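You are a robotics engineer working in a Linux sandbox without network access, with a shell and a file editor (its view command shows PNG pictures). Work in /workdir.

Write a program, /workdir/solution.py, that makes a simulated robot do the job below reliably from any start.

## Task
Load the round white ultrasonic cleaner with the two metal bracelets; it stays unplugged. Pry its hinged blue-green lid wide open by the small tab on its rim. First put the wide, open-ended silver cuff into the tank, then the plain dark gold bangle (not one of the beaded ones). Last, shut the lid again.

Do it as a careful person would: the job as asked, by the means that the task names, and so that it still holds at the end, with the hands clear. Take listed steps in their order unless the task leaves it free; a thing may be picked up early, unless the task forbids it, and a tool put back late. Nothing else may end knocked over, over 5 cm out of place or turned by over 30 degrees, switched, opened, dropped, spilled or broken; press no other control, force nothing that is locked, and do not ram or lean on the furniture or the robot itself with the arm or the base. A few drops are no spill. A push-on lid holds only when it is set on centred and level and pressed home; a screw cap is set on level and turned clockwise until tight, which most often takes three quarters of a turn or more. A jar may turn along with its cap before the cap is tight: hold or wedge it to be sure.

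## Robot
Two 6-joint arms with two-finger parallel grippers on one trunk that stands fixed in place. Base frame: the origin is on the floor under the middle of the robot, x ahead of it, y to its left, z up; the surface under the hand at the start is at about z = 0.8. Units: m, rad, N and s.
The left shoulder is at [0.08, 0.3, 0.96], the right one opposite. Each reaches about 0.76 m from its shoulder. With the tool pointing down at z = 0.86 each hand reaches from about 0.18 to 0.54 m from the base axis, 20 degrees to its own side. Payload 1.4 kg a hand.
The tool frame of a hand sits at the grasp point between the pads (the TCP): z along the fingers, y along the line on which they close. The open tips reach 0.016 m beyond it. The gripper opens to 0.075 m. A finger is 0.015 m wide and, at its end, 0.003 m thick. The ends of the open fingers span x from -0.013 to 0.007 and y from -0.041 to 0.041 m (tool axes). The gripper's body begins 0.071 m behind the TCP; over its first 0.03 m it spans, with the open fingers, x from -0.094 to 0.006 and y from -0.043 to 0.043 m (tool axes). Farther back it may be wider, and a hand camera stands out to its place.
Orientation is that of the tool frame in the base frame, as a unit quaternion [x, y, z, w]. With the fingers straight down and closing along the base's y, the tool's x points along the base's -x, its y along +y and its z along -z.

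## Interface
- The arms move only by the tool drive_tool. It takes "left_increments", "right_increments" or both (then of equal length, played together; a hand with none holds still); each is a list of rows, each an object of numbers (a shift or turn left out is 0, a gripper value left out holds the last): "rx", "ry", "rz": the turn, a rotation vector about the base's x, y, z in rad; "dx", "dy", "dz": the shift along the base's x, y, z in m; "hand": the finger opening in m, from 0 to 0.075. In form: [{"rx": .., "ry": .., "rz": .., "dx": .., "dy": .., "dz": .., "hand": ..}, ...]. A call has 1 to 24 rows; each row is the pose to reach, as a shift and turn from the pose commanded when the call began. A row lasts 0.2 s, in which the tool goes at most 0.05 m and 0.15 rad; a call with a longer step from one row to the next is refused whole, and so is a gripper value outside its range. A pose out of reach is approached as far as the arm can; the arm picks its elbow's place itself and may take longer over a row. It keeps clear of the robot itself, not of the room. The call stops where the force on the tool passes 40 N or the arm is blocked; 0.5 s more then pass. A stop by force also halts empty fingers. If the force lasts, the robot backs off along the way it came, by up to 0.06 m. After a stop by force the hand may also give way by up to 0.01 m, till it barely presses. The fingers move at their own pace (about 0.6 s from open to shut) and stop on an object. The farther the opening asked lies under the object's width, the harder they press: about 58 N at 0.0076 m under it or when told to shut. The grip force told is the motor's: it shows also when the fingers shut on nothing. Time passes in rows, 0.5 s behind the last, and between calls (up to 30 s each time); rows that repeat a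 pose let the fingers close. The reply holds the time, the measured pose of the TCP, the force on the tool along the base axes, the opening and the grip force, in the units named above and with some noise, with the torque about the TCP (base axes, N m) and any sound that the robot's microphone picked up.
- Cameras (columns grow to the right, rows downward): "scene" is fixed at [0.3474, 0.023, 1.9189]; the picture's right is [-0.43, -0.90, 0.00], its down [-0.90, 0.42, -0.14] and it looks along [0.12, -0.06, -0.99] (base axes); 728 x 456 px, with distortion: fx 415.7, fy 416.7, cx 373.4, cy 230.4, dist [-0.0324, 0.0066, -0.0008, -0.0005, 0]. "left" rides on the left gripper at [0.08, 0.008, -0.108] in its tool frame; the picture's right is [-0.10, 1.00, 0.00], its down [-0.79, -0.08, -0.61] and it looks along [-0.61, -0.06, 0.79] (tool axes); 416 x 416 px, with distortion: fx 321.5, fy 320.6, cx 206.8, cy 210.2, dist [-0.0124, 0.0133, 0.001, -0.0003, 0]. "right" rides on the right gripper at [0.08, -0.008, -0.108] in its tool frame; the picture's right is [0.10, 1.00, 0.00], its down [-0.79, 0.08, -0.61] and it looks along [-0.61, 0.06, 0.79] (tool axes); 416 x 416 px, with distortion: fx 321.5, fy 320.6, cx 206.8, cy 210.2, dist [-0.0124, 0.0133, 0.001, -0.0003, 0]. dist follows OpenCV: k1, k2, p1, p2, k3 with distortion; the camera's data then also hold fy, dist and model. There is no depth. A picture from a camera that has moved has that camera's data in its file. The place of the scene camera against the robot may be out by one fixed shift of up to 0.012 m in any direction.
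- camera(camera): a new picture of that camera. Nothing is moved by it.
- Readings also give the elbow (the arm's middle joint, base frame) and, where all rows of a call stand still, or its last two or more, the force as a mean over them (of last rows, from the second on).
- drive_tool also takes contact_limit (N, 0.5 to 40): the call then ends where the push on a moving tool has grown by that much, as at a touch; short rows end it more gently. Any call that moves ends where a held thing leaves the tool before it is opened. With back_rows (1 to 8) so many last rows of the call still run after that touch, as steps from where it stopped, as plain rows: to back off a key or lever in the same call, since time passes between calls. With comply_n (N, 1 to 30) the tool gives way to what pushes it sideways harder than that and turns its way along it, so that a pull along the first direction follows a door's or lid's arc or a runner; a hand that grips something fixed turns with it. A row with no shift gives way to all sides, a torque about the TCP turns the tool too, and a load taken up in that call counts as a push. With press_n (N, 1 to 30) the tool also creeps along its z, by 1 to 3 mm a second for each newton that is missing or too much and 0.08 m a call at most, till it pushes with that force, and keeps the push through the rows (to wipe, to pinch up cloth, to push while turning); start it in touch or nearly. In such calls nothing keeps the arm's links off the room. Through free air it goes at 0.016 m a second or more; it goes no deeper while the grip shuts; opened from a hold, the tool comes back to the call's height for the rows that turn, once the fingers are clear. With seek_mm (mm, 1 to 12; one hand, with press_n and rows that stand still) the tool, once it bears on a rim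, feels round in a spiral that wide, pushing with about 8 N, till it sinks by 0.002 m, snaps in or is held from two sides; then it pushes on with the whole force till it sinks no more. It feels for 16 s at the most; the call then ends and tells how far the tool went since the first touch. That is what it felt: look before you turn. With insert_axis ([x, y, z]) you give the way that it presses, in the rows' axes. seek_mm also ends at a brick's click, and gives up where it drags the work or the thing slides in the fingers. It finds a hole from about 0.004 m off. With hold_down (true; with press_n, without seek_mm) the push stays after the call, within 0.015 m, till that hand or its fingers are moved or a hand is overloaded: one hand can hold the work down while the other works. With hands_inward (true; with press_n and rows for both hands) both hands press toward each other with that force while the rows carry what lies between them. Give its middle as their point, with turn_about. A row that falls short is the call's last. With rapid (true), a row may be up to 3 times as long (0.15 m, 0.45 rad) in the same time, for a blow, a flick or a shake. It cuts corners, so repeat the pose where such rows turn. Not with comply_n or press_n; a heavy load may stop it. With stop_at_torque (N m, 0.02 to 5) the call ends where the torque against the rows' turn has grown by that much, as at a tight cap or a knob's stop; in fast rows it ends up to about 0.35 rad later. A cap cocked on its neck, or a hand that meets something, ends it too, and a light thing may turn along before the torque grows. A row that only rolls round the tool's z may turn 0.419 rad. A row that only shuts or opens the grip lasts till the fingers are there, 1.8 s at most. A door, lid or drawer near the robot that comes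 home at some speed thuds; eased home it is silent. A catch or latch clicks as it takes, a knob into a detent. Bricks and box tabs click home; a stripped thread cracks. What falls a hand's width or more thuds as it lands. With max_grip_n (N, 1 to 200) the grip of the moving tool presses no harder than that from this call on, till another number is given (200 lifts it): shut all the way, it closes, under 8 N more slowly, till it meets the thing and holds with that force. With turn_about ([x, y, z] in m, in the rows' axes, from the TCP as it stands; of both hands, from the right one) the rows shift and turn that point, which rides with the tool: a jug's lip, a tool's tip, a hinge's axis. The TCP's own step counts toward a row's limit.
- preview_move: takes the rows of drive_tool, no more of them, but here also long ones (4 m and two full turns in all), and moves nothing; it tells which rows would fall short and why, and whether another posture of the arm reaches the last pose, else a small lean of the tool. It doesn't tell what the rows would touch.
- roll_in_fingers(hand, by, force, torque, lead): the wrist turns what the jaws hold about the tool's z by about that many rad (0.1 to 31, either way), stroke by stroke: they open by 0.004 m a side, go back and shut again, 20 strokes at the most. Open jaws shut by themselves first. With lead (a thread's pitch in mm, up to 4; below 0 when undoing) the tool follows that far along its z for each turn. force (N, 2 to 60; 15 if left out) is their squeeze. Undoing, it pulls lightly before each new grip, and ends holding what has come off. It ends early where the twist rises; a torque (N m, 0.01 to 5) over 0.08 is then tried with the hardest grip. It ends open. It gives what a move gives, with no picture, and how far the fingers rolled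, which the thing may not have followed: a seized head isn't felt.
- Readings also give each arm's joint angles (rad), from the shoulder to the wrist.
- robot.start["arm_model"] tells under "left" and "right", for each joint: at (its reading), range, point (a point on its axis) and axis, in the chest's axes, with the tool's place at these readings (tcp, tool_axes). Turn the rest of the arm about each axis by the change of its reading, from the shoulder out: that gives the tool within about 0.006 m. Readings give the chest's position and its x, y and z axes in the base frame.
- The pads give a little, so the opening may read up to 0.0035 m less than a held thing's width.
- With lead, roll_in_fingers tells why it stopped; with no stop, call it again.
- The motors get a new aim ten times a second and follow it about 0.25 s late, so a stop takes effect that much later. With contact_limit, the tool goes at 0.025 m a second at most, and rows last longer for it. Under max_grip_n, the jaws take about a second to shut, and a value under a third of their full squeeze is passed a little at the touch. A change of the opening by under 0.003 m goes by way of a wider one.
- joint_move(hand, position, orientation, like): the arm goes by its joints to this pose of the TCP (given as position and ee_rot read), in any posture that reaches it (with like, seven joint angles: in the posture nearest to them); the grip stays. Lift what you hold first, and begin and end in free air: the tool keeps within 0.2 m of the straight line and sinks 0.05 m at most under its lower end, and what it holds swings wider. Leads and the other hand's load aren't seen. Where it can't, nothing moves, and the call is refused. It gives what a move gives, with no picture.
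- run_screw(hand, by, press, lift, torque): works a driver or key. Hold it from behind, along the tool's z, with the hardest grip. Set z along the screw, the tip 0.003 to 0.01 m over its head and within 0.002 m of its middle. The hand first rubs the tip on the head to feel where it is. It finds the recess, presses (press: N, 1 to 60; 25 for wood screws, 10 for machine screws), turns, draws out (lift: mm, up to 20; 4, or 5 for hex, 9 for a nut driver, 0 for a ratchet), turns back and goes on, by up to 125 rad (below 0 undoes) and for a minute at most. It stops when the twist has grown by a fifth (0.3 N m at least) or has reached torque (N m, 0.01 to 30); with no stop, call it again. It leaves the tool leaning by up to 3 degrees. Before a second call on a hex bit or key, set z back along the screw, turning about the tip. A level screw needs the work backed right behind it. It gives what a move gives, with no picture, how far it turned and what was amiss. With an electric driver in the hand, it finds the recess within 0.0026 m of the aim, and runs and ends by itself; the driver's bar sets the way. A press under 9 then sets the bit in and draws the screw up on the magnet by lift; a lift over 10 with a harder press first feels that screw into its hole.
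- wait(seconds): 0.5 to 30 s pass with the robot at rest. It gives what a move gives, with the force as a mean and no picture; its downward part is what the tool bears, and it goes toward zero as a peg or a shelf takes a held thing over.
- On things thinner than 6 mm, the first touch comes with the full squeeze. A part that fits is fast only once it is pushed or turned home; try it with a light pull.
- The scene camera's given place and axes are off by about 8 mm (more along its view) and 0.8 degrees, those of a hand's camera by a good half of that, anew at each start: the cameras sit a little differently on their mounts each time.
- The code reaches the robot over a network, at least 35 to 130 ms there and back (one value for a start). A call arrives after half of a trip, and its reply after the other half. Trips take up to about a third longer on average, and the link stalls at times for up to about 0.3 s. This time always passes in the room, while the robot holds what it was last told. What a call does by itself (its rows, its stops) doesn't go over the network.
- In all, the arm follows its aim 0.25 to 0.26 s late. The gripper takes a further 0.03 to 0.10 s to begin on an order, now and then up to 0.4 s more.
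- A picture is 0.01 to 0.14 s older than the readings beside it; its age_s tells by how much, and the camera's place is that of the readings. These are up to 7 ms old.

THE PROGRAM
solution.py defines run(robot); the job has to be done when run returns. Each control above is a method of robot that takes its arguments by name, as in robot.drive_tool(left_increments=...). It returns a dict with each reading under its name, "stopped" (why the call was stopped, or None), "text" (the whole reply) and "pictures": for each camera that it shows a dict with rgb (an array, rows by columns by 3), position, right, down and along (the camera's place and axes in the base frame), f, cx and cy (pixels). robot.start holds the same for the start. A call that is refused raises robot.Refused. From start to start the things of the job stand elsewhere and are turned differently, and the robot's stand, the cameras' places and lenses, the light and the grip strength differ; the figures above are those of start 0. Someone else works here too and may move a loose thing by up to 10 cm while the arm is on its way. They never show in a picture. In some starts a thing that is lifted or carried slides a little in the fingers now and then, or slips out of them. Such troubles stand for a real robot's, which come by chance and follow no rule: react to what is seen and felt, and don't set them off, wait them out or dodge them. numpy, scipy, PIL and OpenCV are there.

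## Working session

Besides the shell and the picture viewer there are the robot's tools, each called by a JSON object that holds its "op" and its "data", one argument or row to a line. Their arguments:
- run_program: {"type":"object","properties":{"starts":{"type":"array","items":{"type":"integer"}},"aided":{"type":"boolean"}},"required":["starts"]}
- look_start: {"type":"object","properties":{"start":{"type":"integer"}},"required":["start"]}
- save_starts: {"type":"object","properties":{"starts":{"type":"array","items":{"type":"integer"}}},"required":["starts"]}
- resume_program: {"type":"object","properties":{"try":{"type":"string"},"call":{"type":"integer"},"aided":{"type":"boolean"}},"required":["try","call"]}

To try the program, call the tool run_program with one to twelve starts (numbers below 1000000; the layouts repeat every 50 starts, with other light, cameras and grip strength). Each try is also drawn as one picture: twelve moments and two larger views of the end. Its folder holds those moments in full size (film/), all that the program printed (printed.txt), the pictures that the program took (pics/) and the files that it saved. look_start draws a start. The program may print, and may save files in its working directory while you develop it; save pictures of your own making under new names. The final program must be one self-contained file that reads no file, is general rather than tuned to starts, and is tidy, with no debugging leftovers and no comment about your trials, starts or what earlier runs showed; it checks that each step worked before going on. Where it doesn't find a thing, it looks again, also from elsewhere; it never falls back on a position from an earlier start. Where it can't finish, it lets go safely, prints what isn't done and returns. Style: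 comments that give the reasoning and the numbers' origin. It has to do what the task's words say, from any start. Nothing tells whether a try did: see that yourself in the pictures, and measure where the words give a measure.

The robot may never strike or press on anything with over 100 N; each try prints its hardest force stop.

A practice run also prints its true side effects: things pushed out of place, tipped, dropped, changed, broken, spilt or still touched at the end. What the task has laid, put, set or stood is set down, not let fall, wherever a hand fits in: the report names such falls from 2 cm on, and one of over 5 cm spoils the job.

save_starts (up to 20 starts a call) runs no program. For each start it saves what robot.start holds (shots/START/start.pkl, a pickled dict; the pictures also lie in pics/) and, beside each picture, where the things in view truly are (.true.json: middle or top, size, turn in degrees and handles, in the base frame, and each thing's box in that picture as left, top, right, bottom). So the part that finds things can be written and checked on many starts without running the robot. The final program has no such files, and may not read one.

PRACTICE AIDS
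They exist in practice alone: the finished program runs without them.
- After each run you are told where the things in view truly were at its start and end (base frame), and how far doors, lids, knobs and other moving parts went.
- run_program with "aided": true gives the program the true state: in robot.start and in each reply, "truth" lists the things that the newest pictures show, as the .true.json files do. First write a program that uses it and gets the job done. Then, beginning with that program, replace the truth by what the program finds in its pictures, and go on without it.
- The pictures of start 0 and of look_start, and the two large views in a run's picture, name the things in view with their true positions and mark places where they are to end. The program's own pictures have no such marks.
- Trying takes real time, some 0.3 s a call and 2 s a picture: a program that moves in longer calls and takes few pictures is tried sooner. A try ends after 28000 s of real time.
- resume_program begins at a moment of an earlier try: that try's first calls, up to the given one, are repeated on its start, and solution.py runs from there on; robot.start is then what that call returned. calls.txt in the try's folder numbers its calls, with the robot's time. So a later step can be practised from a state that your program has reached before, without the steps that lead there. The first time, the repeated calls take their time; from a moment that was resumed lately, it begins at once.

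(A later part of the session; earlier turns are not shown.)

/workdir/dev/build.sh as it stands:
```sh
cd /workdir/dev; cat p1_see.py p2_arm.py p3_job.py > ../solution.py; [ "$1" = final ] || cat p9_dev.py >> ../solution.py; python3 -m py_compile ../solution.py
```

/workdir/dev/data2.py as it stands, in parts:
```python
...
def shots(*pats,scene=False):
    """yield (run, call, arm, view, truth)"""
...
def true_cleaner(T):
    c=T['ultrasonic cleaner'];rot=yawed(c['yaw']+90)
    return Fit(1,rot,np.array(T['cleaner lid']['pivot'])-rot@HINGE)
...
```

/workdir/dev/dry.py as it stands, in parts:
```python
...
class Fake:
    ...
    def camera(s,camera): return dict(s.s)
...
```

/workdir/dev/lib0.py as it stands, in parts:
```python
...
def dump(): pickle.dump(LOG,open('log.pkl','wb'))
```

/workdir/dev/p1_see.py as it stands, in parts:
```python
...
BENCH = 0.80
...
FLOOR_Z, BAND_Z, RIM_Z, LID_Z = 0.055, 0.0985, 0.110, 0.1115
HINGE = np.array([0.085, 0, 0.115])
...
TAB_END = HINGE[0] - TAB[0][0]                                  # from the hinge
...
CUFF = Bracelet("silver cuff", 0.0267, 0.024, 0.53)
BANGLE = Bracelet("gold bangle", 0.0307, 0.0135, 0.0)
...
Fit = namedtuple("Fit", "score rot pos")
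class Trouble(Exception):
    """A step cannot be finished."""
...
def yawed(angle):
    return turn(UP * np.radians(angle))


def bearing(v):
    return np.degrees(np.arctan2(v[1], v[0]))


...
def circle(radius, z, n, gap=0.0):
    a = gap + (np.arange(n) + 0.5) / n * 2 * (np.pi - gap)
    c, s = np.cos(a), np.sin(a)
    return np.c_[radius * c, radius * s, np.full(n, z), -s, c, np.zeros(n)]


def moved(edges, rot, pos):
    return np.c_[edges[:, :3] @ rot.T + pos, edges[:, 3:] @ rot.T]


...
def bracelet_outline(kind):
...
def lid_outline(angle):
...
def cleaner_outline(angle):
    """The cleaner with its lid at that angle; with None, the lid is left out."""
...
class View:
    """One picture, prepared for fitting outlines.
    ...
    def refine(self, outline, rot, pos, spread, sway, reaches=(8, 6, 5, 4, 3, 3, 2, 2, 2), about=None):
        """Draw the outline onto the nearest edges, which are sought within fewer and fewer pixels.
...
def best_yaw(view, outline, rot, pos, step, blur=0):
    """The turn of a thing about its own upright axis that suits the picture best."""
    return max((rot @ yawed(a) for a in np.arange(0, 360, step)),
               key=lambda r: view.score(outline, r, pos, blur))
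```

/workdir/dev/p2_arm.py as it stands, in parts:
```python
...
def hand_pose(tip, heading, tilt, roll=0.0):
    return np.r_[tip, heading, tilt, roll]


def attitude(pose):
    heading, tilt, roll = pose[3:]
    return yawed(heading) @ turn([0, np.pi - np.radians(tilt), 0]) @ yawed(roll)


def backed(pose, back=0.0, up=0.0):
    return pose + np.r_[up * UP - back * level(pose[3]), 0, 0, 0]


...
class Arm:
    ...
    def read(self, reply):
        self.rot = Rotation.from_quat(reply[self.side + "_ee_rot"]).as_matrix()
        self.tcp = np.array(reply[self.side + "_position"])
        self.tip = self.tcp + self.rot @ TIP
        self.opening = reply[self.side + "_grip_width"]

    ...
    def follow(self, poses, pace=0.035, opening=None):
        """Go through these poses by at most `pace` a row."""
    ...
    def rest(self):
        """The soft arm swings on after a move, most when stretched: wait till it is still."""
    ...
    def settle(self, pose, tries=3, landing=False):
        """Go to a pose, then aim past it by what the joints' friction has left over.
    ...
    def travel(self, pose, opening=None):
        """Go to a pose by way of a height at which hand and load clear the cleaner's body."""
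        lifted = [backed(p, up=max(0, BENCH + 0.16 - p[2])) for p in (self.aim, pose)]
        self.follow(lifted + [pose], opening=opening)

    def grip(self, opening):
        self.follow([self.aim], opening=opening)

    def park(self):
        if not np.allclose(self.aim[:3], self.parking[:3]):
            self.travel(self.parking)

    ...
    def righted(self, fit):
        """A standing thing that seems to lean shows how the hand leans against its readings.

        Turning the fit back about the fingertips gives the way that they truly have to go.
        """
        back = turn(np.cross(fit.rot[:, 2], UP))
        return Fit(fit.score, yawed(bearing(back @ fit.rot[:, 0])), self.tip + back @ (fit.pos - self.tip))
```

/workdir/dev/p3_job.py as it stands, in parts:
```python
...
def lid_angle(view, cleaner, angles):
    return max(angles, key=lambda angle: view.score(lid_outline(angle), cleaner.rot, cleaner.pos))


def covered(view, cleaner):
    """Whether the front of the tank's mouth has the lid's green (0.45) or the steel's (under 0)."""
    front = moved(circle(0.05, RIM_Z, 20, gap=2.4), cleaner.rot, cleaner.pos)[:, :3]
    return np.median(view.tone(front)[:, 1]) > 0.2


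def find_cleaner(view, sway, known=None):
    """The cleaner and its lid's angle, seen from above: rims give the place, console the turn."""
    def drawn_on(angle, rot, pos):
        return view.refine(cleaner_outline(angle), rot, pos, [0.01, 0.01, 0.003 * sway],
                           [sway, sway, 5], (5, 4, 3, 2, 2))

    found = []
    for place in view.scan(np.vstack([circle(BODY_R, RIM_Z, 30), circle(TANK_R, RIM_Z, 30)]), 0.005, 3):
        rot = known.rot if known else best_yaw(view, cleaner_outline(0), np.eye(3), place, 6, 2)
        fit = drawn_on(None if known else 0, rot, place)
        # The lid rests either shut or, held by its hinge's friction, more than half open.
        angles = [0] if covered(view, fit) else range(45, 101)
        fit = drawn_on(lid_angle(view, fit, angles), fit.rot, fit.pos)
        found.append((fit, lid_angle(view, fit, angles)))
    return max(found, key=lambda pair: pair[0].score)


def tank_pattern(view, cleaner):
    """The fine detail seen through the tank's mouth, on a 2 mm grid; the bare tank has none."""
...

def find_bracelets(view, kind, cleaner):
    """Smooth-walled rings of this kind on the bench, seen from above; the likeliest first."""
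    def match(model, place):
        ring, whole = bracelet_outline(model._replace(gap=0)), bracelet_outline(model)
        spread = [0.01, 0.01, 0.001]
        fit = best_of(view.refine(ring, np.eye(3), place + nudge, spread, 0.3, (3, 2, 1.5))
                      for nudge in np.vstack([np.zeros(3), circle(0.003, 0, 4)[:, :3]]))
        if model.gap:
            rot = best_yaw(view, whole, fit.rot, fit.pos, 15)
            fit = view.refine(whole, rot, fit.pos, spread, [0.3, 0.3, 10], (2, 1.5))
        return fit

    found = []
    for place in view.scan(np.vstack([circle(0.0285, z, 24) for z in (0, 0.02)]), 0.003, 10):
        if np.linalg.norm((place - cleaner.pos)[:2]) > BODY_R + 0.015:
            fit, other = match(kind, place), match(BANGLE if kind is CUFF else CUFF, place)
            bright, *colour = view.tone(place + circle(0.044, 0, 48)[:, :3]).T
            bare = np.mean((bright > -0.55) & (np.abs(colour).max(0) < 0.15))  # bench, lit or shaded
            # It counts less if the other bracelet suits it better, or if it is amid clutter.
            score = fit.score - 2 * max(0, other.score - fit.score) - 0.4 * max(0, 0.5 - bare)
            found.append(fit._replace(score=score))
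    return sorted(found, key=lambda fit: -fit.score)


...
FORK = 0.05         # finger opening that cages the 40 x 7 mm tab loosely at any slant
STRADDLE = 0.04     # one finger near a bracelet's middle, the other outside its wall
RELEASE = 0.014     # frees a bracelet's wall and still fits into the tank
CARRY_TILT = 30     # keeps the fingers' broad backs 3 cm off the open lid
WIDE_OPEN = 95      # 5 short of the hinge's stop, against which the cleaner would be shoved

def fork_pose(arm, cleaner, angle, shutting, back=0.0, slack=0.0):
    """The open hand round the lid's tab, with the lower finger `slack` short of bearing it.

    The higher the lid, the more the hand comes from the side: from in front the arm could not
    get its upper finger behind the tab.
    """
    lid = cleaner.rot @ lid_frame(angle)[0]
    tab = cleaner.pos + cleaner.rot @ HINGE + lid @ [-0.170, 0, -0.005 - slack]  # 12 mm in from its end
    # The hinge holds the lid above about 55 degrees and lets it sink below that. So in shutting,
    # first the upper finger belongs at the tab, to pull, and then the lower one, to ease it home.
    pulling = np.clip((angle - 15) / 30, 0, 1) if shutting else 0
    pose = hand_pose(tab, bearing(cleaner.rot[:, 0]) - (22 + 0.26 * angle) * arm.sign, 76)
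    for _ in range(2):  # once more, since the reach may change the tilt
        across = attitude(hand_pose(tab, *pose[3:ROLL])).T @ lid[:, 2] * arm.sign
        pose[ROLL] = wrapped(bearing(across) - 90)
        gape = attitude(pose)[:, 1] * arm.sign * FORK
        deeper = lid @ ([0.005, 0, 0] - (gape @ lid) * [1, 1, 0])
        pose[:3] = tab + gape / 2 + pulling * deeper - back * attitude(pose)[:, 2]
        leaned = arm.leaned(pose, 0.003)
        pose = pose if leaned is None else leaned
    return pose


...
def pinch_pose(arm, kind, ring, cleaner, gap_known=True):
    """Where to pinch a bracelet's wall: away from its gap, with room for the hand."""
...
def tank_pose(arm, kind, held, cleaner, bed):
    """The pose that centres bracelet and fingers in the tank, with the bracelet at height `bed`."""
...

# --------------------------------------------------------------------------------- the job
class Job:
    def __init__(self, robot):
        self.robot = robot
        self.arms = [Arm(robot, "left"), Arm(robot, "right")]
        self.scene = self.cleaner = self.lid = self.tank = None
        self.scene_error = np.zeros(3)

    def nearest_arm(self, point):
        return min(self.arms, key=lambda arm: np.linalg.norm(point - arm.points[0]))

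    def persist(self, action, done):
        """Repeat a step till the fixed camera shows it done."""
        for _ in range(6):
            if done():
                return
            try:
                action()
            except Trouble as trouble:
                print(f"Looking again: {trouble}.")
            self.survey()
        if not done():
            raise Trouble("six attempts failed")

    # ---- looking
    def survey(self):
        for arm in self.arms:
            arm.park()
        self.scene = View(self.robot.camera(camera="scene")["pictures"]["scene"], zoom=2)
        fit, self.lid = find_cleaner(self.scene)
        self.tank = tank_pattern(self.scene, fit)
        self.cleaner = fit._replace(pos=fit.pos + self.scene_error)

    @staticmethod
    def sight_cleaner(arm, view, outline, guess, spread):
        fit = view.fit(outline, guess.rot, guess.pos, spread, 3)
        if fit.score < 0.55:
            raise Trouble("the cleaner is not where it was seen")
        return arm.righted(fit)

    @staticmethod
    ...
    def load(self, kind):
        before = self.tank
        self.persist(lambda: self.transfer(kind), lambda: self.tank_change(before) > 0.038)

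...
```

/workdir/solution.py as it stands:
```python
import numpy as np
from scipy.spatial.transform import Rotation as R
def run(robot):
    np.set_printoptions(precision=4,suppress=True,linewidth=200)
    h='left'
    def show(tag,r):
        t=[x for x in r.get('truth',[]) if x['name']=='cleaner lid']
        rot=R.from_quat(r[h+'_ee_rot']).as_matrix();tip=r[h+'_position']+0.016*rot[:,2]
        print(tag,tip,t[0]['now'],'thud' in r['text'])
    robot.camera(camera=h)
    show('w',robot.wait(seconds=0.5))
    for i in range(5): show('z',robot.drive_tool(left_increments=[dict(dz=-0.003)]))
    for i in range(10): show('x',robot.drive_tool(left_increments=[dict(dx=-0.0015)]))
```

```bash
cd /workdir/dev; cat t14.py; echo ------; cat t13.py; echo -----; cat data2.py; ls /workdir /workdir/runs | head -100 | tr '\n' ' '; ls /workdir/shots | tr '\n' ' '
```

```text
from data2 import *
R={CUFF:[],BANGLE:[]};last=None
for run,i,a,v,T in shots(*sys.argv[1:],scene=True):
    if run!=last: known=None;last=run;prev=None
    key=(T['cleaner lid']['now']>50,T[CUFF.name]['centre'],T[BANGLE.name]['centre'])
    if key==prev: continue
    prev=key
    f,g=find_cleaner(v,0.3,known);known=f;c=true_cleaner(T)
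    if g<50: continue
    for k in R:
        F=find_bracelets(v,k,f);p=np.array(T[k.name]['centre'])+f.pos-c.pos;on=p[2]<.83
        t=[x.score for x in F if np.linalg.norm((x.pos-p)[:2])<.02];w=[x for x in F if np.linalg.norm((x.pos-p)[:2])>=.02]
        R[k].append((max(t+[0]) if on else 9,w[0].score))
        if R[k][-1][0]<.62 or w[0].score>.45: print(run,i,k.name,np.array(R[k][-1]),w[0].pos-f.pos)
for k in R: r=np.array(R[k]);print(k.name,len(r),np.sort(r[:,0])[:8],np.sort(r[:,1])[-8:])
------
from data2 import *
R=[];last=None
for run,i,a,v,T in shots('013_*','012_*',scene=True):
    if run!=last: known=None;last=run;prev=None
    ang=T['cleaner lid']['now']
    if ang==prev and i>20 and run in('013_start12','013_start15','012_start7'): continue
    prev=ang
    f,g=find_cleaner(v,0.3,known);known=f._replace(rot=yawed(bearing(f.rot[:,0])));c=true_cleaner(T)
    tones = v.tones[::8, ::8].reshape(-1, 3)
    bench = np.median(tones[tones[:, 0] >= np.percentile(tones[:, 0], 75), 1])
    t=np.median(v.tone(moved(circle(0.05, RIM_Z, 20, gap=2.4), f.rot, f.pos)[:, :3])[:, 1]) - bench
    R.append(np.r_[ang,g-ang,f.score,t,bearing(f.rot[:,0])-bearing(c.rot[:,0]),(f.pos-c.pos)*1000])
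    if abs(g-ang)>3.5:print(run,i,R[-1])
R=np.array(R)
for m in (R[:,0]<10,(R[:,0]>10)&(R[:,0]<85),R[:,0]>85): print(m.sum());print(np.percentile(R[m],[0,50,100],axis=0))
-----
import sys,pickle,json,time,glob,os
exec(''.join(open(f'/workdir/dev/{p}.py').read() for p in ('p1_see','p2_arm','p3_job')))
np.set_printoptions(precision=3,suppress=True,linewidth=200)
def shots(*pats,scene=False):
    """yield (run, call, arm, view, truth)"""
    for f in sorted(sum((glob.glob(f'/workdir/runs/{a}/log.pkl') for a in pats),[])):
        L=pickle.load(open(f,'rb'));T={}
        class R:
            start=L[0][2]
        arms={} if scene else {h:Arm(R,h) for h in ('left','right')}
        for i,(n,k,r) in enumerate(L):
            for t in r.get('truth',[]): T[t['name']]=t
            if 'left_position' in r:
                for a in arms.values(): a.read(r)
            if n=='camera' and scene and k['camera']=='scene': yield f[14:-8],i,None,View(r['pictures']['scene'],zoom=2),dict(T)
            if n=='camera' and not scene and k['camera']!='scene':
                R.camera=staticmethod(lambda camera,r=r:r);a=arms[k['camera']];yield f[14:-8],i,a,a.look,dict(T)
def true_cleaner(T):
    c=T['ultrasonic cleaner'];rot=yawed(c['yaw']+90)
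    return Fit(1,rot,np.array(T['cleaner lid']['pivot'])-rot@HINGE)
def overlay(v,o,f,txt=''):
    im=cv2.resize(v.rgb,None,fx=2,fy=2,interpolation=cv2.INTER_CUBIC)
    for u in v.project(v.placed(o,f.rot,f.pos)[0]): cv2.circle(im,tuple((np.clip(u*2+.5,-99,9999)*4).astype(int).tolist()),6,(255,0,0),-1,cv2.LINE_AA,2)
    cv2.putText(im,f'{f.score:.2f} {txt}',(10,800),0,1.3,(255,255,0),3);return im[...,::-1]
/workdir: __pycache__ dev pics runs shots solution.py start0  /workdir/runs: 003_start1 004_start1 005_start1 006_start1 007_start6 008_start0 008_start13 008_start17 008_start19 008_start2 008_start24 008_start28 008_start29 008_start3 008_start6 008_start7 008_start9 009_start6 010_start2 010_start3 010_start6 011_start6 012_start0 012_start1 012_start4 012_start5 012_start6 012_start7 012_start8 012_start9 013_start10 013_start11 013_start12 013_start13 013_start14 013_start15 013_start16 013_start17 013_start18 013_start7 013_start8 013_start9 014_start13 0 1 10 11 12 13 14 15 16 17 18 19 2 20 21 22 23 24 25 26 27 28 29 3 4 5 6 7 8 9 
```

```bash
cd /workdir/dev; cat > t15.py <<'E'
from data2 import *
rows=[];last=None
def add(tag,v,f,T,c):
    for k in (CUFF,BANGLE):
        p=np.array(T[k.name]['centre'])+f.pos-c.pos
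        for x in find_bracelets(v,k,f):
            tone=np.median(v.tone(moved(circle(k.radius,k.height*.75,24,k.gap),x.rot,x.pos)[:,:3]),0)
            rows.append((tag,k.name,np.linalg.norm((x.pos-p)[:2])<.02,x.score,tone,(x.pos-f.pos)@f.rot))
for run,i,a,v,T in shots('013_*','012_*','010_*',scene=True):
    if run!=last: known=None;last=run;prev=None
    key=(T['cleaner lid']['now']>50,T[CUFF.name]['centre'],T[BANGLE.name]['centre'])
    if key==prev: continue
    prev=key
    f,g=find_cleaner(v,0.3,known);known=f;c=true_cleaner(T)
    if g>50: add(f'{run}:{i}',v,f,T,c)
pickle.dump(rows,open('/tmp/rows.pkl','wb'))
E
time python3 t15.py; cat > t16.py <<'E'
import pickle,numpy as np
np.set_printoptions(precision=3,suppress=True,linewidth=200)
rows=pickle.load(open('/tmp/rows.pkl','rb'))
for n in ('silver cuff','gold bangle'):
    t=np.array([np.r_[r[3],r[4],r[4][2]-r[4][1]] for r in rows if r[1]==n and r[2]])
    print(n,len(t));print(np.percentile(t,[0,10,50,100],axis=0))
    for r in sorted((r for r in rows if r[1]==n and not r[2] and r[3]>.42),key=lambda r:-r[3])[:22]: print('  ',r[0],round(r[3],2),r[4],round(r[4][2]-r[4][1],2),r[5])
E
python3 t16.py
```

```text
silver cuff 26
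[[ 0.598 -0.863 -0.143  0.033  0.093]
 [ 0.664 -0.842 -0.136  0.068  0.158]
 [ 0.776 -0.723 -0.108  0.084  0.188]
 [ 0.928 -0.6   -0.061  0.123  0.252]]
   010_start2:52 0.67 [-0.628 -0.093  0.05 ] 0.14 [-0.165  0.137 -0.001]
   013_start10:23 0.66 [-0.294 -0.031  0.025] 0.06 [-0.041 -0.259  0.002]
   012_start5:23 0.64 [-0.208  0.006  0.008] 0.0 [0.147 0.025 0.   ]
   012_start5:83 0.64 [-0.22   0.001  0.005] 0.0 [0.147 0.024 0.   ]
   012_start5:54 0.63 [-0.258  0.005  0.005] 0.0 [0.147 0.024 0.   ]
   012_start0:23 0.63 [-0.379 -0.034  0.023] 0.06 [-0.035 -0.233  0.   ]
   012_start0:84 0.63 [-0.973  0.183  0.008] -0.18 [-0.096  0.029  0.002]
   013_start16:21 0.62 [-0.417 -0.062  0.032] 0.09 [-0.123 -0.247  0.   ]
   010_start2:23 0.62 [-0.629 -0.09   0.054] 0.14 [-0.165  0.138 -0.   ]
   012_start0:23 0.59 [-1.031  0.163  0.02 ] -0.14 [-0.093  0.036  0.001]
   012_start0:54 0.58 [-0.996  0.219  0.008] -0.21 [-0.094  0.028  0.001]
   013_start9:23 0.56 [-1.002  0.131  0.014] -0.12 [-0.107  0.025  0.001]
   013_start17:53 0.55 [-0.662  0.045 -0.026] -0.07 [ 0.148  0.024 -0.   ]
   013_start17:22 0.55 [-0.655  0.046 -0.02 ] -0.07 [ 0.148  0.025 -0.   ]
   012_start9:21 0.55 [-0.971  0.125  0.017] -0.11 [-0.107  0.025  0.001]
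   012_start9:51 0.55 [-0.994  0.147  0.021] -0.13 [-0.108  0.024  0.001]
   013_start17:83 0.55 [-0.657  0.046 -0.023] -0.07 [ 0.148  0.024 -0.   ]
   012_start0:23 0.55 [-1.013  0.133  0.028] -0.1 [-0.095 -0.031  0.001]
   013_start13:52 0.54 [-0.673  0.038 -0.054] -0.09 [ 0.198 -0.335  0.005]
   013_start13:62 0.54 [-0.661  0.042 -0.043] -0.08 [ 0.198 -0.336  0.006]
   010_start6:55 0.54 [-0.753 -0.053  0.07 ] 0.12 [-0.098 -0.045  0.001]
   012_start0:23 0.53 [-0.408  0.053 -0.051] -0.1 [ 0.119 -0.396 -0.001]
gold bangle 49
[[ 0.855 -1.067 -0.236  0.044  0.115]
 [ 0.871 -0.981 -0.198  0.077  0.17 ]
 [ 0.955 -0.887 -0.139  0.128  0.255]
 [ 1.12  -0.443 -0.061  0.214  0.451]]
   010_start2:23 0.74 [-0.604 -0.098  0.059] 0.16 [-0.167  0.141 -0.   ]
   010_start2:52 0.73 [-0.592 -0.096  0.058] 0.15 [-0.167  0.141 -0.001]
   012_start8:30 0.6 [-0.442 -0.062  0.045] 0.11 [-0.104 -0.194 -0.001]
   013_start13:22 0.6 [-0.4   -0.074  0.045] 0.12 [-0.144 -0.19   0.001]
   013_start7:23 0.54 [-0.475 -0.056  0.047] 0.1 [-0.008 -0.148 -0.001]
   013_start8:23 0.5 [-0.426 -0.048  0.049] 0.1 [-0.059 -0.191 -0.001]
   012_start7:21 0.48 [-0.474 -0.058  0.044] 0.1 [-0.008 -0.148 -0.001]
   013_start13:22 0.48 [-0.609  0.552 -0.035] -0.59 [ 0.172 -0.037  0.001]
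   013_start13:62 0.48 [-0.61   0.554 -0.029] -0.58 [ 0.172 -0.038  0.001]
   012_start8:20 0.47 [-0.426 -0.047  0.049] 0.1 [-0.059 -0.191 -0.001]
   013_start13:52 0.47 [-0.611  0.568 -0.038] -0.61 [ 0.173 -0.037  0.001]
   012_start4:92 0.47 [-0.618  0.402 -0.018] -0.42 [0.171 0.046 0.   ]
   012_start4:21 0.46 [-0.624  0.387 -0.018] -0.41 [0.171 0.045 0.   ]
   013_start16:21 0.46 [-0.588  0.576 -0.036] -0.61 [ 0.179 -0.052 -0.   ]
   012_start4:62 0.46 [-0.633  0.394 -0.02 ] -0.41 [0.17  0.045 0.   ]
   012_start8:30 0.45 [-0.336 -0.064  0.041] 0.11 [-0.138 -0.196 -0.001]
   012_start4:31 0.45 [-0.622  0.403 -0.02 ] -0.42 [0.171 0.045 0.   ]
   012_start0:54 0.44 [-0.92   0.416  0.369] -0.05 [0.138 0.493 0.002]
   013_start16:51 0.44 [-0.592  0.633 -0.04 ] -0.67 [ 0.182 -0.052 -0.   ]
   010_start2:52 0.44 [-0.58   0.57  -0.039] -0.61 [ 0.176 -0.071  0.002]
   010_start2:87 0.43 [-0.585  0.563 -0.04 ] -0.6 [ 0.176 -0.071  0.003]
   013_start12:24 0.43 [-0.34  -0.057  0.031] 0.09 [-0.089 -0.293 -0.001]
real	2m18.001s
user	2m18.801s
sys	0m1.013s
```

```bash
cd /workdir/dev; cat > t17.py <<'E'
from data2 import *
import re
for run,i,a,look,T in shots('013_start1[0-8]'):
    for k,o in ((CUFF,BANGLE),(BANGLE,CUFF)):
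        p=np.array(T[k.name]['centre'])
        if p[2]<.82 and np.linalg.norm((p-a.tip)[:2])<.075 and a.opening>.03 and .85<a.tip[2]<.89 and a.rot[2,2]<-.5:
            v=look();out=[]
            for kind in (k,o):
                outline=bracelet_outline(kind)
                fit = v.fit(bracelet_outline(kind._replace(gap=0)), np.eye(3), np.r_[p[:2],.8], [.024,.024,.012], 3)
                if kind.gap: fit = v.refine(outline, best_yaw(v, outline, fit.rot, fit.pos, 5), fit.pos, 0.003, [2, 2, 10], (4, 3, 2, 2))
                out+=[fit.score,a.righted(fit).pos[2],np.degrees(np.arccos(fit.rot[2,2]))]
            print(run,i,k.name,np.array(out))
E
time python3 t17.py
```

```text
013_start10 26 silver cuff [0.934 0.808 1.647 0.647 0.805 0.214]
013_start10 31 silver cuff [0.937 0.808 1.443 0.617 0.806 0.257]
013_start10 55 gold bangle [1.149 0.801 2.743 0.791 0.807 3.896]
013_start11 26 silver cuff [0.906 0.814 2.985 0.462 0.793 0.432]
013_start11 29 silver cuff [0.923 0.813 3.393 0.401 0.791 0.583]
013_start11 57 gold bangle [1.085 0.801 1.978 0.847 0.805 3.586]
013_start11 67 gold bangle [1.07  0.799 2.46  0.73  0.808 1.655]
013_start13 25 silver cuff [0.988 0.803 1.331 0.587 0.798 0.665]
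013_start13 30 silver cuff [0.943 0.805 0.382 0.568 0.801 0.354]
013_start13 55 gold bangle [1.179 0.799 2.655 0.745 0.799 2.053]
013_start14 25 silver cuff [0.998 0.806 2.038 0.474 0.803 0.636]
013_start14 30 silver cuff [0.975 0.806 1.91  0.467 0.804 0.651]
013_start14 55 gold bangle [1.159 0.799 0.939 0.861 0.804 2.591]
013_start16 24 silver cuff [0.893 0.809 2.5   0.625 0.804 0.941]
013_start16 29 silver cuff [0.924 0.809 2.673 0.616 0.802 4.203]
013_start16 54 gold bangle [1.043 0.783 2.942 0.738 0.792 3.078]
013_start17 25 silver cuff [0.956 0.807 1.192 0.571 0.804 0.575]
013_start17 30 silver cuff [0.956 0.808 2.304 0.48  0.806 1.521]
013_start17 56 gold bangle [1.148 0.797 1.915 0.801 0.803 1.87 ]
013_start18 26 silver cuff [0.971 0.807 2.793 0.581 0.804 0.881]
013_start18 31 silver cuff [1.    0.806 3.008 0.588 0.804 2.815]
013_start18 56 gold bangle [1.155 0.803 1.978 0.904 0.808 3.018]
real	0m18.584s
user	0m17.739s
sys	0m1.475s
```

```bash
cd /workdir/dev; cp p3_job.py p3_old.py; python3 - <<'E'
s=open('p3_job.py').read()
s=s[:s.index('# --------------------------------------------------------------------------------- the job')]
s=s.replace('''            # It counts less if the other bracelet suits it better, or if it is amid clutter.
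            score = fit.score - 2 * max(0, other.score - fit.score) - 0.4 * max(0, 0.5 - bare)
            found.append(fit._replace(score=score))
''','''            wall = view.tone(moved(circle(kind.radius, 0.75 * kind.height, 24, kind.gap), *fit[1:])[:, :3])
            warmth = np.median(wall[:, 2] - wall[:, 1])  # about 0.2 on either metal, 0 on cord or shadow
            # It counts less if the other bracelet suits it better, amid clutter, and if colourless.
            doubts = [2 * (other.score - fit.score), 0.4 * (0.5 - bare), 2 * (0.15 - warmth)]
            found.append(fit._replace(score=fit.score - np.maximum(doubts, 0).sum()))
''')
s=s.replace('''        rot = known.rot if known else best_yaw(view, cleaner_outline(0), np.eye(3), place, 6, 2)
        fit = drawn_on(None if known else 0, rot, place)
        # The lid rests either shut or, held by its hinge's friction, more than half open.
        angles = [0] if covered(view, fit) else range(45, 101)
        fit = drawn_on(lid_angle(view, fit, angles), fit.rot, fit.pos)
        found.append((fit, lid_angle(view, fit, angles)))
''','''        if known and not covered(view, known._replace(pos=place)):
            # The lid rests either shut or, held by its hinge's friction, more than half open.
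            fit, angles = drawn_on(None, known.rot, place), range(45, 101)
        else:
            fit, angles = drawn_on(0, best_yaw(view, cleaner_outline(0), np.eye(3), place, 6, 2), place), [0]
        fit = drawn_on(lid_angle(view, fit, angles), fit.rot, fit.pos)
        found.append((fit, lid_angle(view, fit, angles)))
''')
s=s.replace('''    tab = cleaner.pos + cleaner.rot @ HINGE + lid @ [-0.170, 0, -0.005 - slack]  # 12 mm in from its end
''','''    # The hand's error changes along the arc, so the finger's 12 mm of hold grow to 17 on the way up.
    hold = 0.012 if shutting else 0.012 + 0.005 * angle / WIDE_OPEN
    tab = cleaner.pos + cleaner.rot @ HINGE + lid @ [hold - TAB_END, 0, -0.005 - slack]
''')
s+='''# --------------------------------------------------------------------------------- the job
ROUGH, FINE = 0.024, 0.008  # doubt about a place seen by the fixed camera, and by the hand's
MATCH = 0.6                 # from close by, true outlines score 0.7 to 1.2


def sight_cleaner(arm, view, outline, guess, spread):
    fit = view.fit(outline, guess.rot, guess.pos, spread, 3)
    if fit.score < MATCH:
        raise Trouble("the cleaner is not where it was seen")
    return arm.righted(fit)


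def sight_bracelet(arm, kind, guess, spread):
    view = arm.look()

    def match(model, near, doubt):
        fit = view.fit(bracelet_outline(model._replace(gap=0)), near.rot, near.pos, [doubt, doubt, 0.01], 3)
        if model.gap:
            whole = bracelet_outline(model)
            rot = best_yaw(view, whole, fit.rot, fit.pos, 5)
            fit = view.refine(whole, rot, fit.pos, 0.003, [2, 2, 10], (4, 3, 2, 2))
        return fit

    ring = match(kind, guess, spread)
    if ring.score < max(MATCH, match(other_than(kind), ring, FINE).score):
        raise Trouble(f"the {kind.name} is not where it was seen")
    return arm.righted(ring)


def sight_held(arm, view, kind, held):
    """How the bracelet now sits in the hand (tool frame); it may have slid."""
    if not arm.holding():
        raise Trouble(f"the {kind.name} is not in the hand")
    fit = view.fit(bracelet_outline(kind), arm.rot @ held.rot, arm.tcp + arm.rot @ held.pos, 0.005, 7)
    if fit.score < MATCH:
        return held
    return Fit(fit.score, arm.rot.T @ fit.rot, arm.rot.T @ (fit.pos - arm.tcp))


class Job:
    def __init__(self, robot):
        self.robot = robot
        self.arms = [Arm(robot, "left"), Arm(robot, "right")]
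        self.scene = self.cleaner = self.lid = self.tank = None
        self.seen_close = None  # the cleaner as a hand's camera found it
        self.chink = 0          # the lid's angle, seen from the side after shutting
        self.misses = []        # places where a bracelet was sought in vain
        self.gripped, self.released = set(), set()

    def nearest_arm(self, point):
        return min(self.arms, key=lambda arm: np.linalg.norm(point - arm.points[0]))

    def persist(self, action, done):
        """Repeat a step till a look from above shows it done."""
        for _ in range(8):
            if done():
                return
            try:
                action()
            except Trouble as trouble:
                print(f"Looking again: {trouble}.")
            self.survey()
        if not done():
            raise Trouble("eight attempts failed")

    # ---- looking from above
    def views(self):
        """The fixed camera's picture and, only if asked further, the hands'; each with its sway."""
        yield self.scene, 0.3
        for arm in self.arms:
            for ahead, tilt in ((0.36, -5), (0.40, 20)):  # the near and the far half of the bench
                arm.travel(hand_pose([ahead, 0.17 * arm.sign, BENCH + 0.26], 0, tilt), opening=0.075)
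                view = arm.look()
                arm.park()
                yield view, 3

    def survey(self):
        for arm in self.arms:
            arm.park()
        self.scene = View(self.robot.camera(camera="scene")["pictures"]["scene"], zoom=2)
        for view, sway in self.views():
            fit, lid = find_cleaner(view, sway, self.cleaner)
            if fit.score > 0.52:  # the cleaner scores over 0.65, other round things under 0.4
                break
        else:
            raise Trouble("the cleaner is nowhere to be seen")
        # Where a hand has been close to it, that tells the error of the far view.
        mouth = fit.pos + fit.rot[:, 2] * RIM_Z
        if self.seen_close and np.linalg.norm((self.seen_close.pos - mouth)[:2]) < 0.04:
            view.eye[:2] += (self.seen_close.pos - mouth)[:2]
            mouth = self.seen_close.pos
        self.cleaner = Fit(fit.score, yawed(bearing(fit.rot[:, 0])), np.r_[mouth[:2], BENCH])
        self.lid, self.tank = lid, tank_pattern(self.scene, self.cleaner)

    def locate(self, kind):
        """The bracelet's likeliest place; each close look that missed it there counts against it."""
        def merit(ring):
            return ring.score - 0.15 * sum(np.linalg.norm(ring.pos - place) < 0.02 for place in self.misses)

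        for view, _ in self.views():
            rings = [ring for ring in find_bracelets(view, kind, self.cleaner) if merit(ring) > 0.42]
            if rings:
                return max(rings, key=merit)
        raise Trouble(f"the {kind.name} is nowhere to be seen")

    # ---- the lid
    def swing_lid(self, goal):
        arm, cleaner, start = self.nearest_arm(self.cleaner.pos), self.cleaner, self.lid

        def fork(angle, back=0.0, slack=0.0):
            return fork_pose(arm, cleaner, angle, goal < start, back, slack)

        # At a raised lid the camera sees nothing of the body. At a shut one the lower finger goes
        # in well under the tab, so as not to butt it.
        outline, near, slack = (lid_outline(start), 0.085, 0.002) if start else (cleaner_outline(0), 0.05, 0.018)
        vantage = fork(start, 0.12)
        vantage[:3] += 0.035 * attitude(vantage)[:, 0]  # aside, where the fingers hide less
        arm.travel(vantage, opening=FORK)
        cleaner = sight_cleaner(arm, arm.look(), outline, cleaner, ROUGH)
        try:
            arm.settle(fork(start, near, slack), tries=1)
            cleaner = sight_cleaner(arm, arm.look(), outline, cleaner, FINE)
            if not start:
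                self.seen_close = cleaner
            arm.settle(fork(start, 0, slack), tries=1)
            arm.follow([fork(a) for a in np.linspace(start, max(goal, 10), 17)], 0.012)
            if not goal:
                arm.follow([fork(0), fork(0, 0, 0.02)], 0.0012)  # eased home, it makes no thud
        finally:
            arm.follow([arm.aim - np.r_[0.08 * attitude(arm.aim)[:, 2], 0, 0, 0]], 0.015)
        if not goal:
            view = arm.look()
            body = view.fit(cleaner_outline(None), cleaner.rot, cleaner.pos, 2 * FINE, 3)
            self.chink = lid_angle(view, body, range(30)) if body.score > MATCH else 0

    def open_lid(self):
        self.persist(lambda: self.swing_lid(WIDE_OPEN), lambda: self.lid > WIDE_OPEN - 10)

    def shut_lid(self):
        self.persist(lambda: self.swing_lid(0), lambda: self.lid == 0)
        if self.chink > 3:
            raise Trouble(f"the lid stays ajar by {self.chink} degrees")

    # ---- the bracelets
    def approach(self, kind):
        """Bring the open fingers over a bracelet; gives the arm, the bracelet and the pinch."""
        ring = self.locate(kind)
        arm = self.nearest_arm(ring.pos)
        self.misses.append(ring.pos)
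        arm.travel(backed(pinch_pose(arm, kind, ring, self.cleaner, False), 0.035, 0.065), opening=STRADDLE)
        ring = sight_bracelet(arm, kind, ring, ROUGH)
        self.misses.pop()
        pinch = pinch_pose(arm, kind, ring, self.cleaner)
        arm.settle(backed(pinch, 0.015, 0.04), tries=1)
        closer = sight_bracelet(arm, kind, ring, FINE)
        pinch[:3] += closer.pos - ring.pos
        return arm, closer, pinch

    def carry_in(self, arm, kind, held, pinch):
        # Aim a little under the floor, or under the top of the cuff, so that it is set down.
        bed = FLOOR_Z - 0.003 if kind is CUFF else FLOOR_Z + CUFF.height - 0.008
        depth = RIM_Z - bed
        try:
            arm.follow([backed(pinch, 0, 0.025)], 0.012)
            held = sight_held(arm, arm.look(), kind, held)
            hover = backed(tank_pose(arm, kind, held, self.cleaner, bed), 0.03, depth + 0.035)
            lifted = backed(pinch, 0, hover[2] - pinch[2])
            before_lid = backed(lifted, max(0, (lifted - hover)[:3] @ self.cleaner.rot[:, 0]))
            arm.follow([lifted, before_lid, hover], 0.03)
            view = arm.look()
            held = sight_held(arm, view, kind, held)
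            cleaner = sight_cleaner(arm, view, cleaner_outline(self.lid), self.cleaner, ROUGH)
            inside = tank_pose(arm, kind, held, cleaner, bed)
            arm.settle(backed(inside, 0, depth + 0.012), tries=1, landing=True)
            arm.settle(inside, tries=1, landing=True)
        except Trouble:
            if arm.holding():  # lay it back where it came from
                arm.travel(backed(pinch, 0, 0.025))
                arm.settle(pinch, landing=True)
                arm.grip(RELEASE)
            raise
        if arm.holding():
            self.released.add(kind)
        arm.grip(RELEASE)
        arm.follow([backed(inside, 0, depth + 0.04)], 0.015)

    def transfer(self, kind):
        self.open_lid()  # does nothing unless the lid has sunk meanwhile
        arm, ring, pinch = self.approach(kind)
        arm.follow([backed(pinch, 0, 0.028)], 0.012)
        arm.settle(pinch, landing=True)
        arm.rest()
        held = Fit(0, arm.rot.T @ ring.rot, arm.rot.T @ (ring.pos - arm.tcp))
        arm.grip(0)
        if arm.holding():
            self.gripped.add(kind)
        self.carry_in(arm, kind, held, pinch)

    def tank_change(self, before):
        return np.percentile(abs(self.tank - before), 97)

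    def load(self, kind):
        before = self.tank

        def loaded():
            """Two of three signs must agree: let go in the tank, seen in it, gone from the bench."""
            if kind not in self.gripped:
                return False
            shows = self.tank_change(before) > 0.045  # grain makes under 0.04, a bracelet over 0.055
            if shows == (kind in self.released):
                return shows
            return all(ring.score < 0.55 for ring in find_bracelets(self.scene, kind, self.cleaner))

        self.misses = []
        self.persist(lambda: self.transfer(kind), loaded)

    def withdraw(self):
        for arm in self.arms:
            try:
                arm.park()
            except (Trouble, self.robot.Refused) as trouble:
                print(f"The {arm.side} hand stays where it is: {trouble}.")


def run(robot):
    job = Job(robot)
    steps = [("find the cleaner", job.survey),
             ("open the lid", job.open_lid),
             ("put the silver cuff in", lambda: job.load(CUFF)),
             ("put the gold bangle in", lambda: job.load(BANGLE)),
             ("shut the lid", job.shut_lid)]
    for number, (_, step) in enumerate(steps):
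        try:
            step()
        except (Trouble, robot.Refused) as trouble:
            print(f"Giving up: {trouble}. Not done: {', '.join(name for name, _ in steps[number:])}.")
            job.withdraw()
            return
    print("Both bracelets are in the tank and the lid is shut.")
'''
s=s.replace("WIDE_OPEN = 95      # 5 short","WIDE_OPEN = 97      # 3 short")
s=s.replace("match(BANGLE if kind is CUFF else CUFF, place)","match(other_than(kind), place)")
s=s.replace('''    return max(found, key=lambda pair: pair[0].score)''','''    return max(found, key=lambda pair: pair[0].score, default=(Fit(0, None, None), None))''')
s=s.replace('''def find_bracelets(''','''def other_than(kind):
    return BANGLE if kind is CUFF else CUFF


def find_bracelets(''')
open('p3_job.py','w').write(s)
a=open('p2_arm.py').read()
a=a.replace('''    def park(self):''','''    def holding(self):
        """Shut on a bracelet's wall the fingers read about 4 mm, on nothing 0."""
        return 0.001 < self.opening < 0.012

    def park(self):''')
open('p2_arm.py','w').write(a)
E
sh build.sh; grep -h " w 0.00" ../runs/013*/trace.txt ../runs/012*/trace.txt | sed 's/.* w \([0-9.]*\).*/\1/' | sort | uniq -c
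```

```text
     12 0.0014
     25 0.0015
     13 0.0016
      1 0.0018
      7 0.0019
      7 0.002
      2 0.0023
      5 0.0025
     13 0.0026
      8 0.0027
      3 0.0028
      4 0.0029
     10 0.003
     14 0.0031
      6 0.0032
      2 0.0033
      4 0.0034
      3 0.0037
     10 0.0038
     14 0.0039
      5 0.004
     10 0.0041
     28 0.0042
     15 0.0043
      2 0.0044
      3 0.0045
      5 0.0046
```

```bash
cd /workdir/runs; for r in 013*/ 012*/; do echo -n "$r "; grep -h " w 0.00" $r/trace.txt | sed 's/.* w \([0-9.]*\).*/\1/' | tr '\n' ' ' | sed 's/0\.00//g'; echo; done; python3 - <<'E'
import pickle,glob
for f in sorted(glob.glob('/workdir/runs/*/log.pkl')):
    L=pickle.load(open(f,'rb'))
    w=[r[h+'_grip_width'] for x in L for r in [x[-1]] if isinstance(r,dict) for h in ('left','right') if h+'_grip_width' in r and r[h+'_grip_width']<0.0013]
    if w: print(f,w[:10])
E
```

```text
013_start10/ 26 26 26 26 26 26 
013_start11/ 34 34 34 34 3 32 42 42 4 4 38 38 38 
013_start12/ 
013_start13/ 3 3 26 26 26 26 26 
013_start14/ 43 42 42 42 42 42 42 18 16 16 16 16 16 16 
013_start15/ 
013_start16/ 41 41 41 41 41 41 41 31 31 31 31 31 31 31 
013_start17/ 19 19 19 19 19 19 19 26 26 16 16 16 16 16 
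013_start18/ 42 42 42 42 42 43 46 16 16 14 14 14 14 14 
013_start7/ 15 15 15 15 15 15 15 15 15 15 15 15 15 
013_start8/ 45 44 44 43 43 43 43 3 3 3 3 3 3 3 
013_start9/ 42 42 42 42 42 42 42 31 31 31 31 31 31 31 
012_start0/ 38 38 38 38 38 38 38 23 23 2 2 2 2 2 
012_start1/ 43 43 43 43 43 43 43 2 2 15 15 15 15 15 
012_start4/ 29 29 25 25 25 25 25 14 14 14 14 14 14 14 
012_start5/ 42 39 39 39 39 39 39 42 42 42 42 42 39 
012_start6/ 46 46 46 46 45 45 43 43 42 42 41 41 41 
012_start7/ 4 4 4 37 37 37 15 15 15 15 15 15 15 
012_start8/ 33 33 32 32 32 32 32 29 29 27 27 27 27 
012_start9/ 39 39 39 39 39 39 39 28 28 28 27 27 27 27 
/workdir/runs/006_start1/log.pkl [0.0, 0.0, 0.0, 0.0, 0.0]
/workdir/runs/007_start6/log.pkl [0.0, 0.0, 0.0, 0.0, 0.0, 0.0, 0.0, 0.0, 0.0, 0.0]
/workdir/runs/008_start0/log.pkl [0.0, 0.0, 0.0, 0.0, 0.0, 0.0, 0.0, 0.0, 0.0, 0.0]
/workdir/runs/008_start13/log.pkl [0.0, 0.0, 0.0, 0.0, 0.0, 0.0, 0.0, 0.0, 0.0, 0.0]
/workdir/runs/008_start17/log.pkl [0.0, 0.0, 0.0, 0.0, 0.0, 0.0, 0.0, 0.0]
/workdir/runs/008_start19/log.pkl [0.0, 0.0, 0.0, 0.0]
/workdir/runs/008_start2/log.pkl [0.0, 0.0, 0.0, 0.0, 0.0, 0.0, 0.0, 0.0]
/workdir/runs/008_start24/log.pkl [0.0, 0.0, 0.0, 0.0]
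/workdir/runs/008_start28/log.pkl [0.0, 0.0, 0.0, 0.0, 0.0, 0.0, 0.0, 0.0, 0.0, 0.0]
/workdir/runs/008_start29/log.pkl [0.0, 0.0, 0.0, 0.0]
/workdir/runs/008_start3/log.pkl [0.0, 0.0, 0.0, 0.0]
/workdir/runs/008_start6/log.pkl [0.0, 0.0, 0.0, 0.0, 0.0, 0.0, 0.0, 0.0, 0.0, 0.0]
/workdir/runs/008_start7/log.pkl [0.0, 0.0, 0.0, 0.0, 0.0, 0.0, 0.0, 0.0, 0.0, 0.0]
/workdir/runs/008_start9/log.pkl [0.0, 0.0, 0.0, 0.0, 0.0, 0.0, 0.0, 0.0, 0.0, 0.0]
/workdir/runs/009_start6/log.pkl [0.0, 0.0, 0.0, 0.0, 0.0, 0.0, 0.0, 0.0, 0.0, 0.0]
```

```bash
cd /workdir/dev; python3 - <<'E'
a=open('p2_arm.py').read()
a=a.replace('''read about 4 mm, on nothing 0."""
        return 0.001 <''','''read 1.4 to 4.6 mm, on nothing 0."""
        return 0.0005 <''')
open('p2_arm.py','w').write(a)
E
sh build.sh
```

```text
(no output)
```

{"op": "run_program", "data": {
  "starts": [12,15,19,20],
  "aided": true
}}

```text
start 12: the program ran to its end; ended at 171 s after 87 calls; force stops 0; side effects: none; picture: runs/015_start12/film.png
truly, at the start (base frame, m): cleaner lid middle [0.609, 0.0, 0.916], turned to -0.0 degrees (shut 0.0, open 100.0); silver cuff middle [0.577, -0.295, 0.812], turned 18.0 degrees; gold bangle middle [0.529, 0.274, 0.806], turned -143.0 degrees; cleaner start key middle [0.509, 0.0, 0.854], slid to -0.0 (shut 0.0, open 0.002); plain brass bar middle [0.695, 0.38, 0.803], turned -90.0 degrees; flower brooch middle [0.722, 0.195, 0.81], turned -90.0 degrees; ultrasonic cleaner middle [0.593, 0.0, 0.855], turned -90.0 degrees; repair tray middle [0.75, 0.2, 0.807], turned -90.0 degrees; flower glass bead middle [0.794, -0.296, 0.808], turned 18.0 degrees; foil glass bead middle [0.797, -0.282, 0.809], turned -98.0 degrees; flat oval glass bead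 middle [0.805, -0.325, 0.807], turned -38.0 degrees; heart bead middle [0.806, -0.269, 0.806], turned -82.0 degrees; sponge middle [0.74, 0.52, 0.816]; bronze coin bead middle [0.814, -0.285, 0.806], turned -115.0 degrees; small heart bead middle [0.817, -0.299, 0.809], turned -20.0 degrees; faceted crystal bead middle [0.821, -0.329, 0.809], turned -100.0 degrees
truly, at the end (base frame, m): cleaner lid middle [0.609, 0.0, 0.916], turned to -0.0 degrees (shut 0.0, open 100.0)
truly, parts that move: cleaner lid turns from 0 (shut) to 100 (open) degrees: -0 at the start, -0 to 93.2 on the way, -0 at the end; cleaner start key slides from 0 (shut) to 2 (open) mm: -0 at the start, -0 to -0 on the way, -0 at the end
L0 L93 L93 t0.096 L93 t0.240 !! 80 ['heard: thud']
L0 Both bracelets are in the tank and the lid is shut.

start 15: the program ran to its end; ended at 161 s after 59 calls; force stops 0; side effects: none; picture: runs/015_start15/film.png
truly, at the start (base frame, m): cleaner lid middle [0.509, 0.0, 0.916], turned to -0.0 degrees (shut 0.0, open 100.0); silver cuff middle [0.447, -0.251, 0.812], turned -20.0 degrees; gold bangle middle [0.506, 0.168, 0.806], turned 90.0 degrees; plain brass bar middle [0.595, 0.38, 0.803], turned -90.0 degrees; flower brooch middle [0.622, 0.195, 0.81], turned -90.0 degrees; repair tray middle [0.65, 0.2, 0.807], turned -90.0 degrees; cleaner start key middle [0.409, 0.0, 0.854], slid to -0.0 (shut 0.0, open 0.002); flower glass bead middle [0.694, -0.296, 0.808], turned 18.0 degrees; foil glass bead middle [0.697, -0.282, 0.809], turned -98.0 degrees; ultrasonic cleaner middle [0.493, 0.0, 0.855], turned -90.0 degrees; flat oval glass bead middle [0.705, -0.325, 0.807], turned -38.0 degrees; heart bead middle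 [0.706, -0.269, 0.806], turned -82.0 degrees; bronze coin bead middle [0.714, -0.285, 0.806], turned -115.0 degrees; small heart bead middle [0.717, -0.299, 0.809], turned -20.0 degrees; faceted crystal bead middle [0.721, -0.329, 0.809], turned -100.0 degrees; packet of two rings middle [0.736, -0.411, 0.817], turned -138.0 degrees
truly, at the end (base frame, m): cleaner lid middle [0.509, 0.0, 0.916], turned to -0.0 degrees (shut 0.0, open 100.0); silver cuff middle [0.447, -0.251, 0.812], turned -20.0 degrees; gold bangle middle [0.506, 0.168, 0.806], turned 90.0 degrees; plain brass bar middle [0.595, 0.38, 0.803], turned -90.0 degrees
truly, parts that move: cleaner lid turns from 0 (shut) to 100 (open) degrees: -0 at the start, -0 to -0 on the way, -0 at the end; cleaner start key slides from 0 (shut) to 2 (open) mm: -0 at the start, -0 to -0 on the way, -0 at the end
L0 Looking again: the cleaner is not where it was seen.
L0 Looking again: the cleaner is not where it was seen.
L0 Looking again: the cleaner is not where it was seen.
L0 Looking again: the cleaner is not where it was seen.
L0 Looking again: the cleaner is not where it was seen.
L0 Looking again: the cleaner is not where it was seen.
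L0 Looking again: the cleaner is not where it was seen.
L0 Looking again: the cleaner is not where it was seen.
L0 Giving up: eight attempts failed. Not done: open the lid, put the silver cuff in, put the gold bangle in, shut the lid.

start 19: the program ran to its end; ended at 170 s after 87 calls; force stops 0; side effects: none; picture: runs/015_start19/film.png
truly, at the start (base frame, m): cleaner lid middle [0.609, -0.05, 0.916], turned to -0.0 degrees (shut 0.0, open 100.0); silver cuff middle [0.589, -0.196, 0.812], turned 4.0 degrees; gold bangle middle [0.622, 0.141, 0.806], turned -144.0 degrees; cleaner start key middle [0.509, -0.05, 0.854], slid to -0.0 (shut 0.0, open 0.002); plain brass bar middle [0.695, 0.33, 0.803], turned -90.0 degrees; ultrasonic cleaner middle [0.593, -0.05, 0.855], turned -90.0 degrees; flower brooch middle [0.722, 0.145, 0.81], turned -90.0 degrees; sponge middle [0.74, 0.47, 0.816]; repair tray middle [0.75, 0.15, 0.807], turned -90.0 degrees; flower glass bead middle [0.794, -0.346, 0.808], turned 18.0 degrees; foil glass bead middle [0.797, -0.332, 0.809], turned -98.0 degrees; heart bead middle [0.806, -0.319, 0.806], turned -82.0 degrees; flat oval glass bead middle [0.805, -0.375, 0.807], turned -38.0 degrees; bronze coin bead middle [0.814, -0.335, 0.806], turned -115.0 degrees; small heart bead middle [0.817, -0.349, 0.809], turned -20.0 degrees; spiral bead middle [0.826, -0.337, 0.806], turned -90.0 degrees
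truly, at the end (base frame, m): cleaner lid middle [0.609, -0.05, 0.916], turned to -0.0 degrees (shut 0.0, open 100.0); silver cuff middle [0.618, -0.028, 0.867], turned 37.0 degrees; gold bangle middle [0.616, -0.067, 0.875], turned -161.0 degrees
truly, parts that move: cleaner lid turns from 0 (shut) to 100 (open) degrees: -0 at the start, -0 to 97.3 on the way, -0 at the end; cleaner start key slides from 0 (shut) to 2 (open) mm: -0 at the start, -0 to -0 on the way, -0 at the end
L0 L97 L97 t0.064 L98 t0.211 !! 81 ['heard: thud']
L0 Both bracelets are in the tank and the lid is shut.

start 20: the program ran to its end; ended at 348 s after 209 calls; force stops 0; side effects: none; picture: runs/015_start20/film.png
truly, at the start (base frame, m): cleaner lid middle [0.509, -0.05, 0.916], turned to -0.0 degrees (shut 0.0, open 100.0); silver cuff middle [0.378, -0.212, 0.812], turned -64.0 degrees; gold bangle middle [0.497, 0.218, 0.806], turned -114.0 degrees; plain brass bar middle [0.595, 0.33, 0.803], turned -90.0 degrees; cleaner start key middle [0.409, -0.05, 0.854], slid to -0.0 (shut 0.0, open 0.002); ultrasonic cleaner middle [0.493, -0.05, 0.855], turned -90.0 degrees; flower brooch middle [0.622, 0.145, 0.81], turned -90.0 degrees; sponge middle [0.64, 0.47, 0.816]; repair tray middle [0.65, 0.15, 0.807], turned -90.0 degrees; flower glass bead middle [0.694, -0.346, 0.808], turned 18.0 degrees; flat oval glass bead middle [0.705, -0.375, 0.807], turned -38.0 degrees; bronze coin bead middle [0.714, -0.335, 0.806], turned -115.0 degrees; faceted crystal bead middle [0.721, -0.379, 0.809], turned -100.0 degrees; water jug middle [0.77, 0.33, 0.872], turned 0.0 degrees; oval clasp middle [0.766, -0.317, 0.813], turned -85.0 degrees; bead board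 middle [0.77, -0.35, 0.808], turned -90.0 degrees
truly, at the end (base frame, m): cleaner lid middle [0.509, -0.05, 0.916], turned to -0.0 degrees (shut 0.0, open 100.0); silver cuff middle [0.529, -0.052, 0.867], turned -117.0 degrees; cleaner tank top [0.51, -0.05, 0.855], turned -90.0 degrees; gold bangle middle [0.517, -0.061, 0.878], turned -142.0 degrees
truly, parts that move: cleaner lid turns from 0 (shut) to 100 (open) degrees: -0 at the start, -0 to 98.4 on the way, -0 at the end; cleaner start key slides from 0 (shut) to 2 (open) mm: -0 at the start, -0 to -0 on the way, -0 at the end
L0 L100 Looking again: the cleaner is not where it was seen.
L100 t0.024 Looking again: the cleaner is not where it was seen.
L100 t0.026 Looking again: the cleaner is not where it was seen.
L100 t0.026 Looking again: the cleaner is not where it was seen.
L100 t0.024 Looking again: the cleaner is not where it was seen.
L100 t0.024 L100 t0.144 L100 t0.222 L0 Both bracelets are in the tank and the lid is shut.
```

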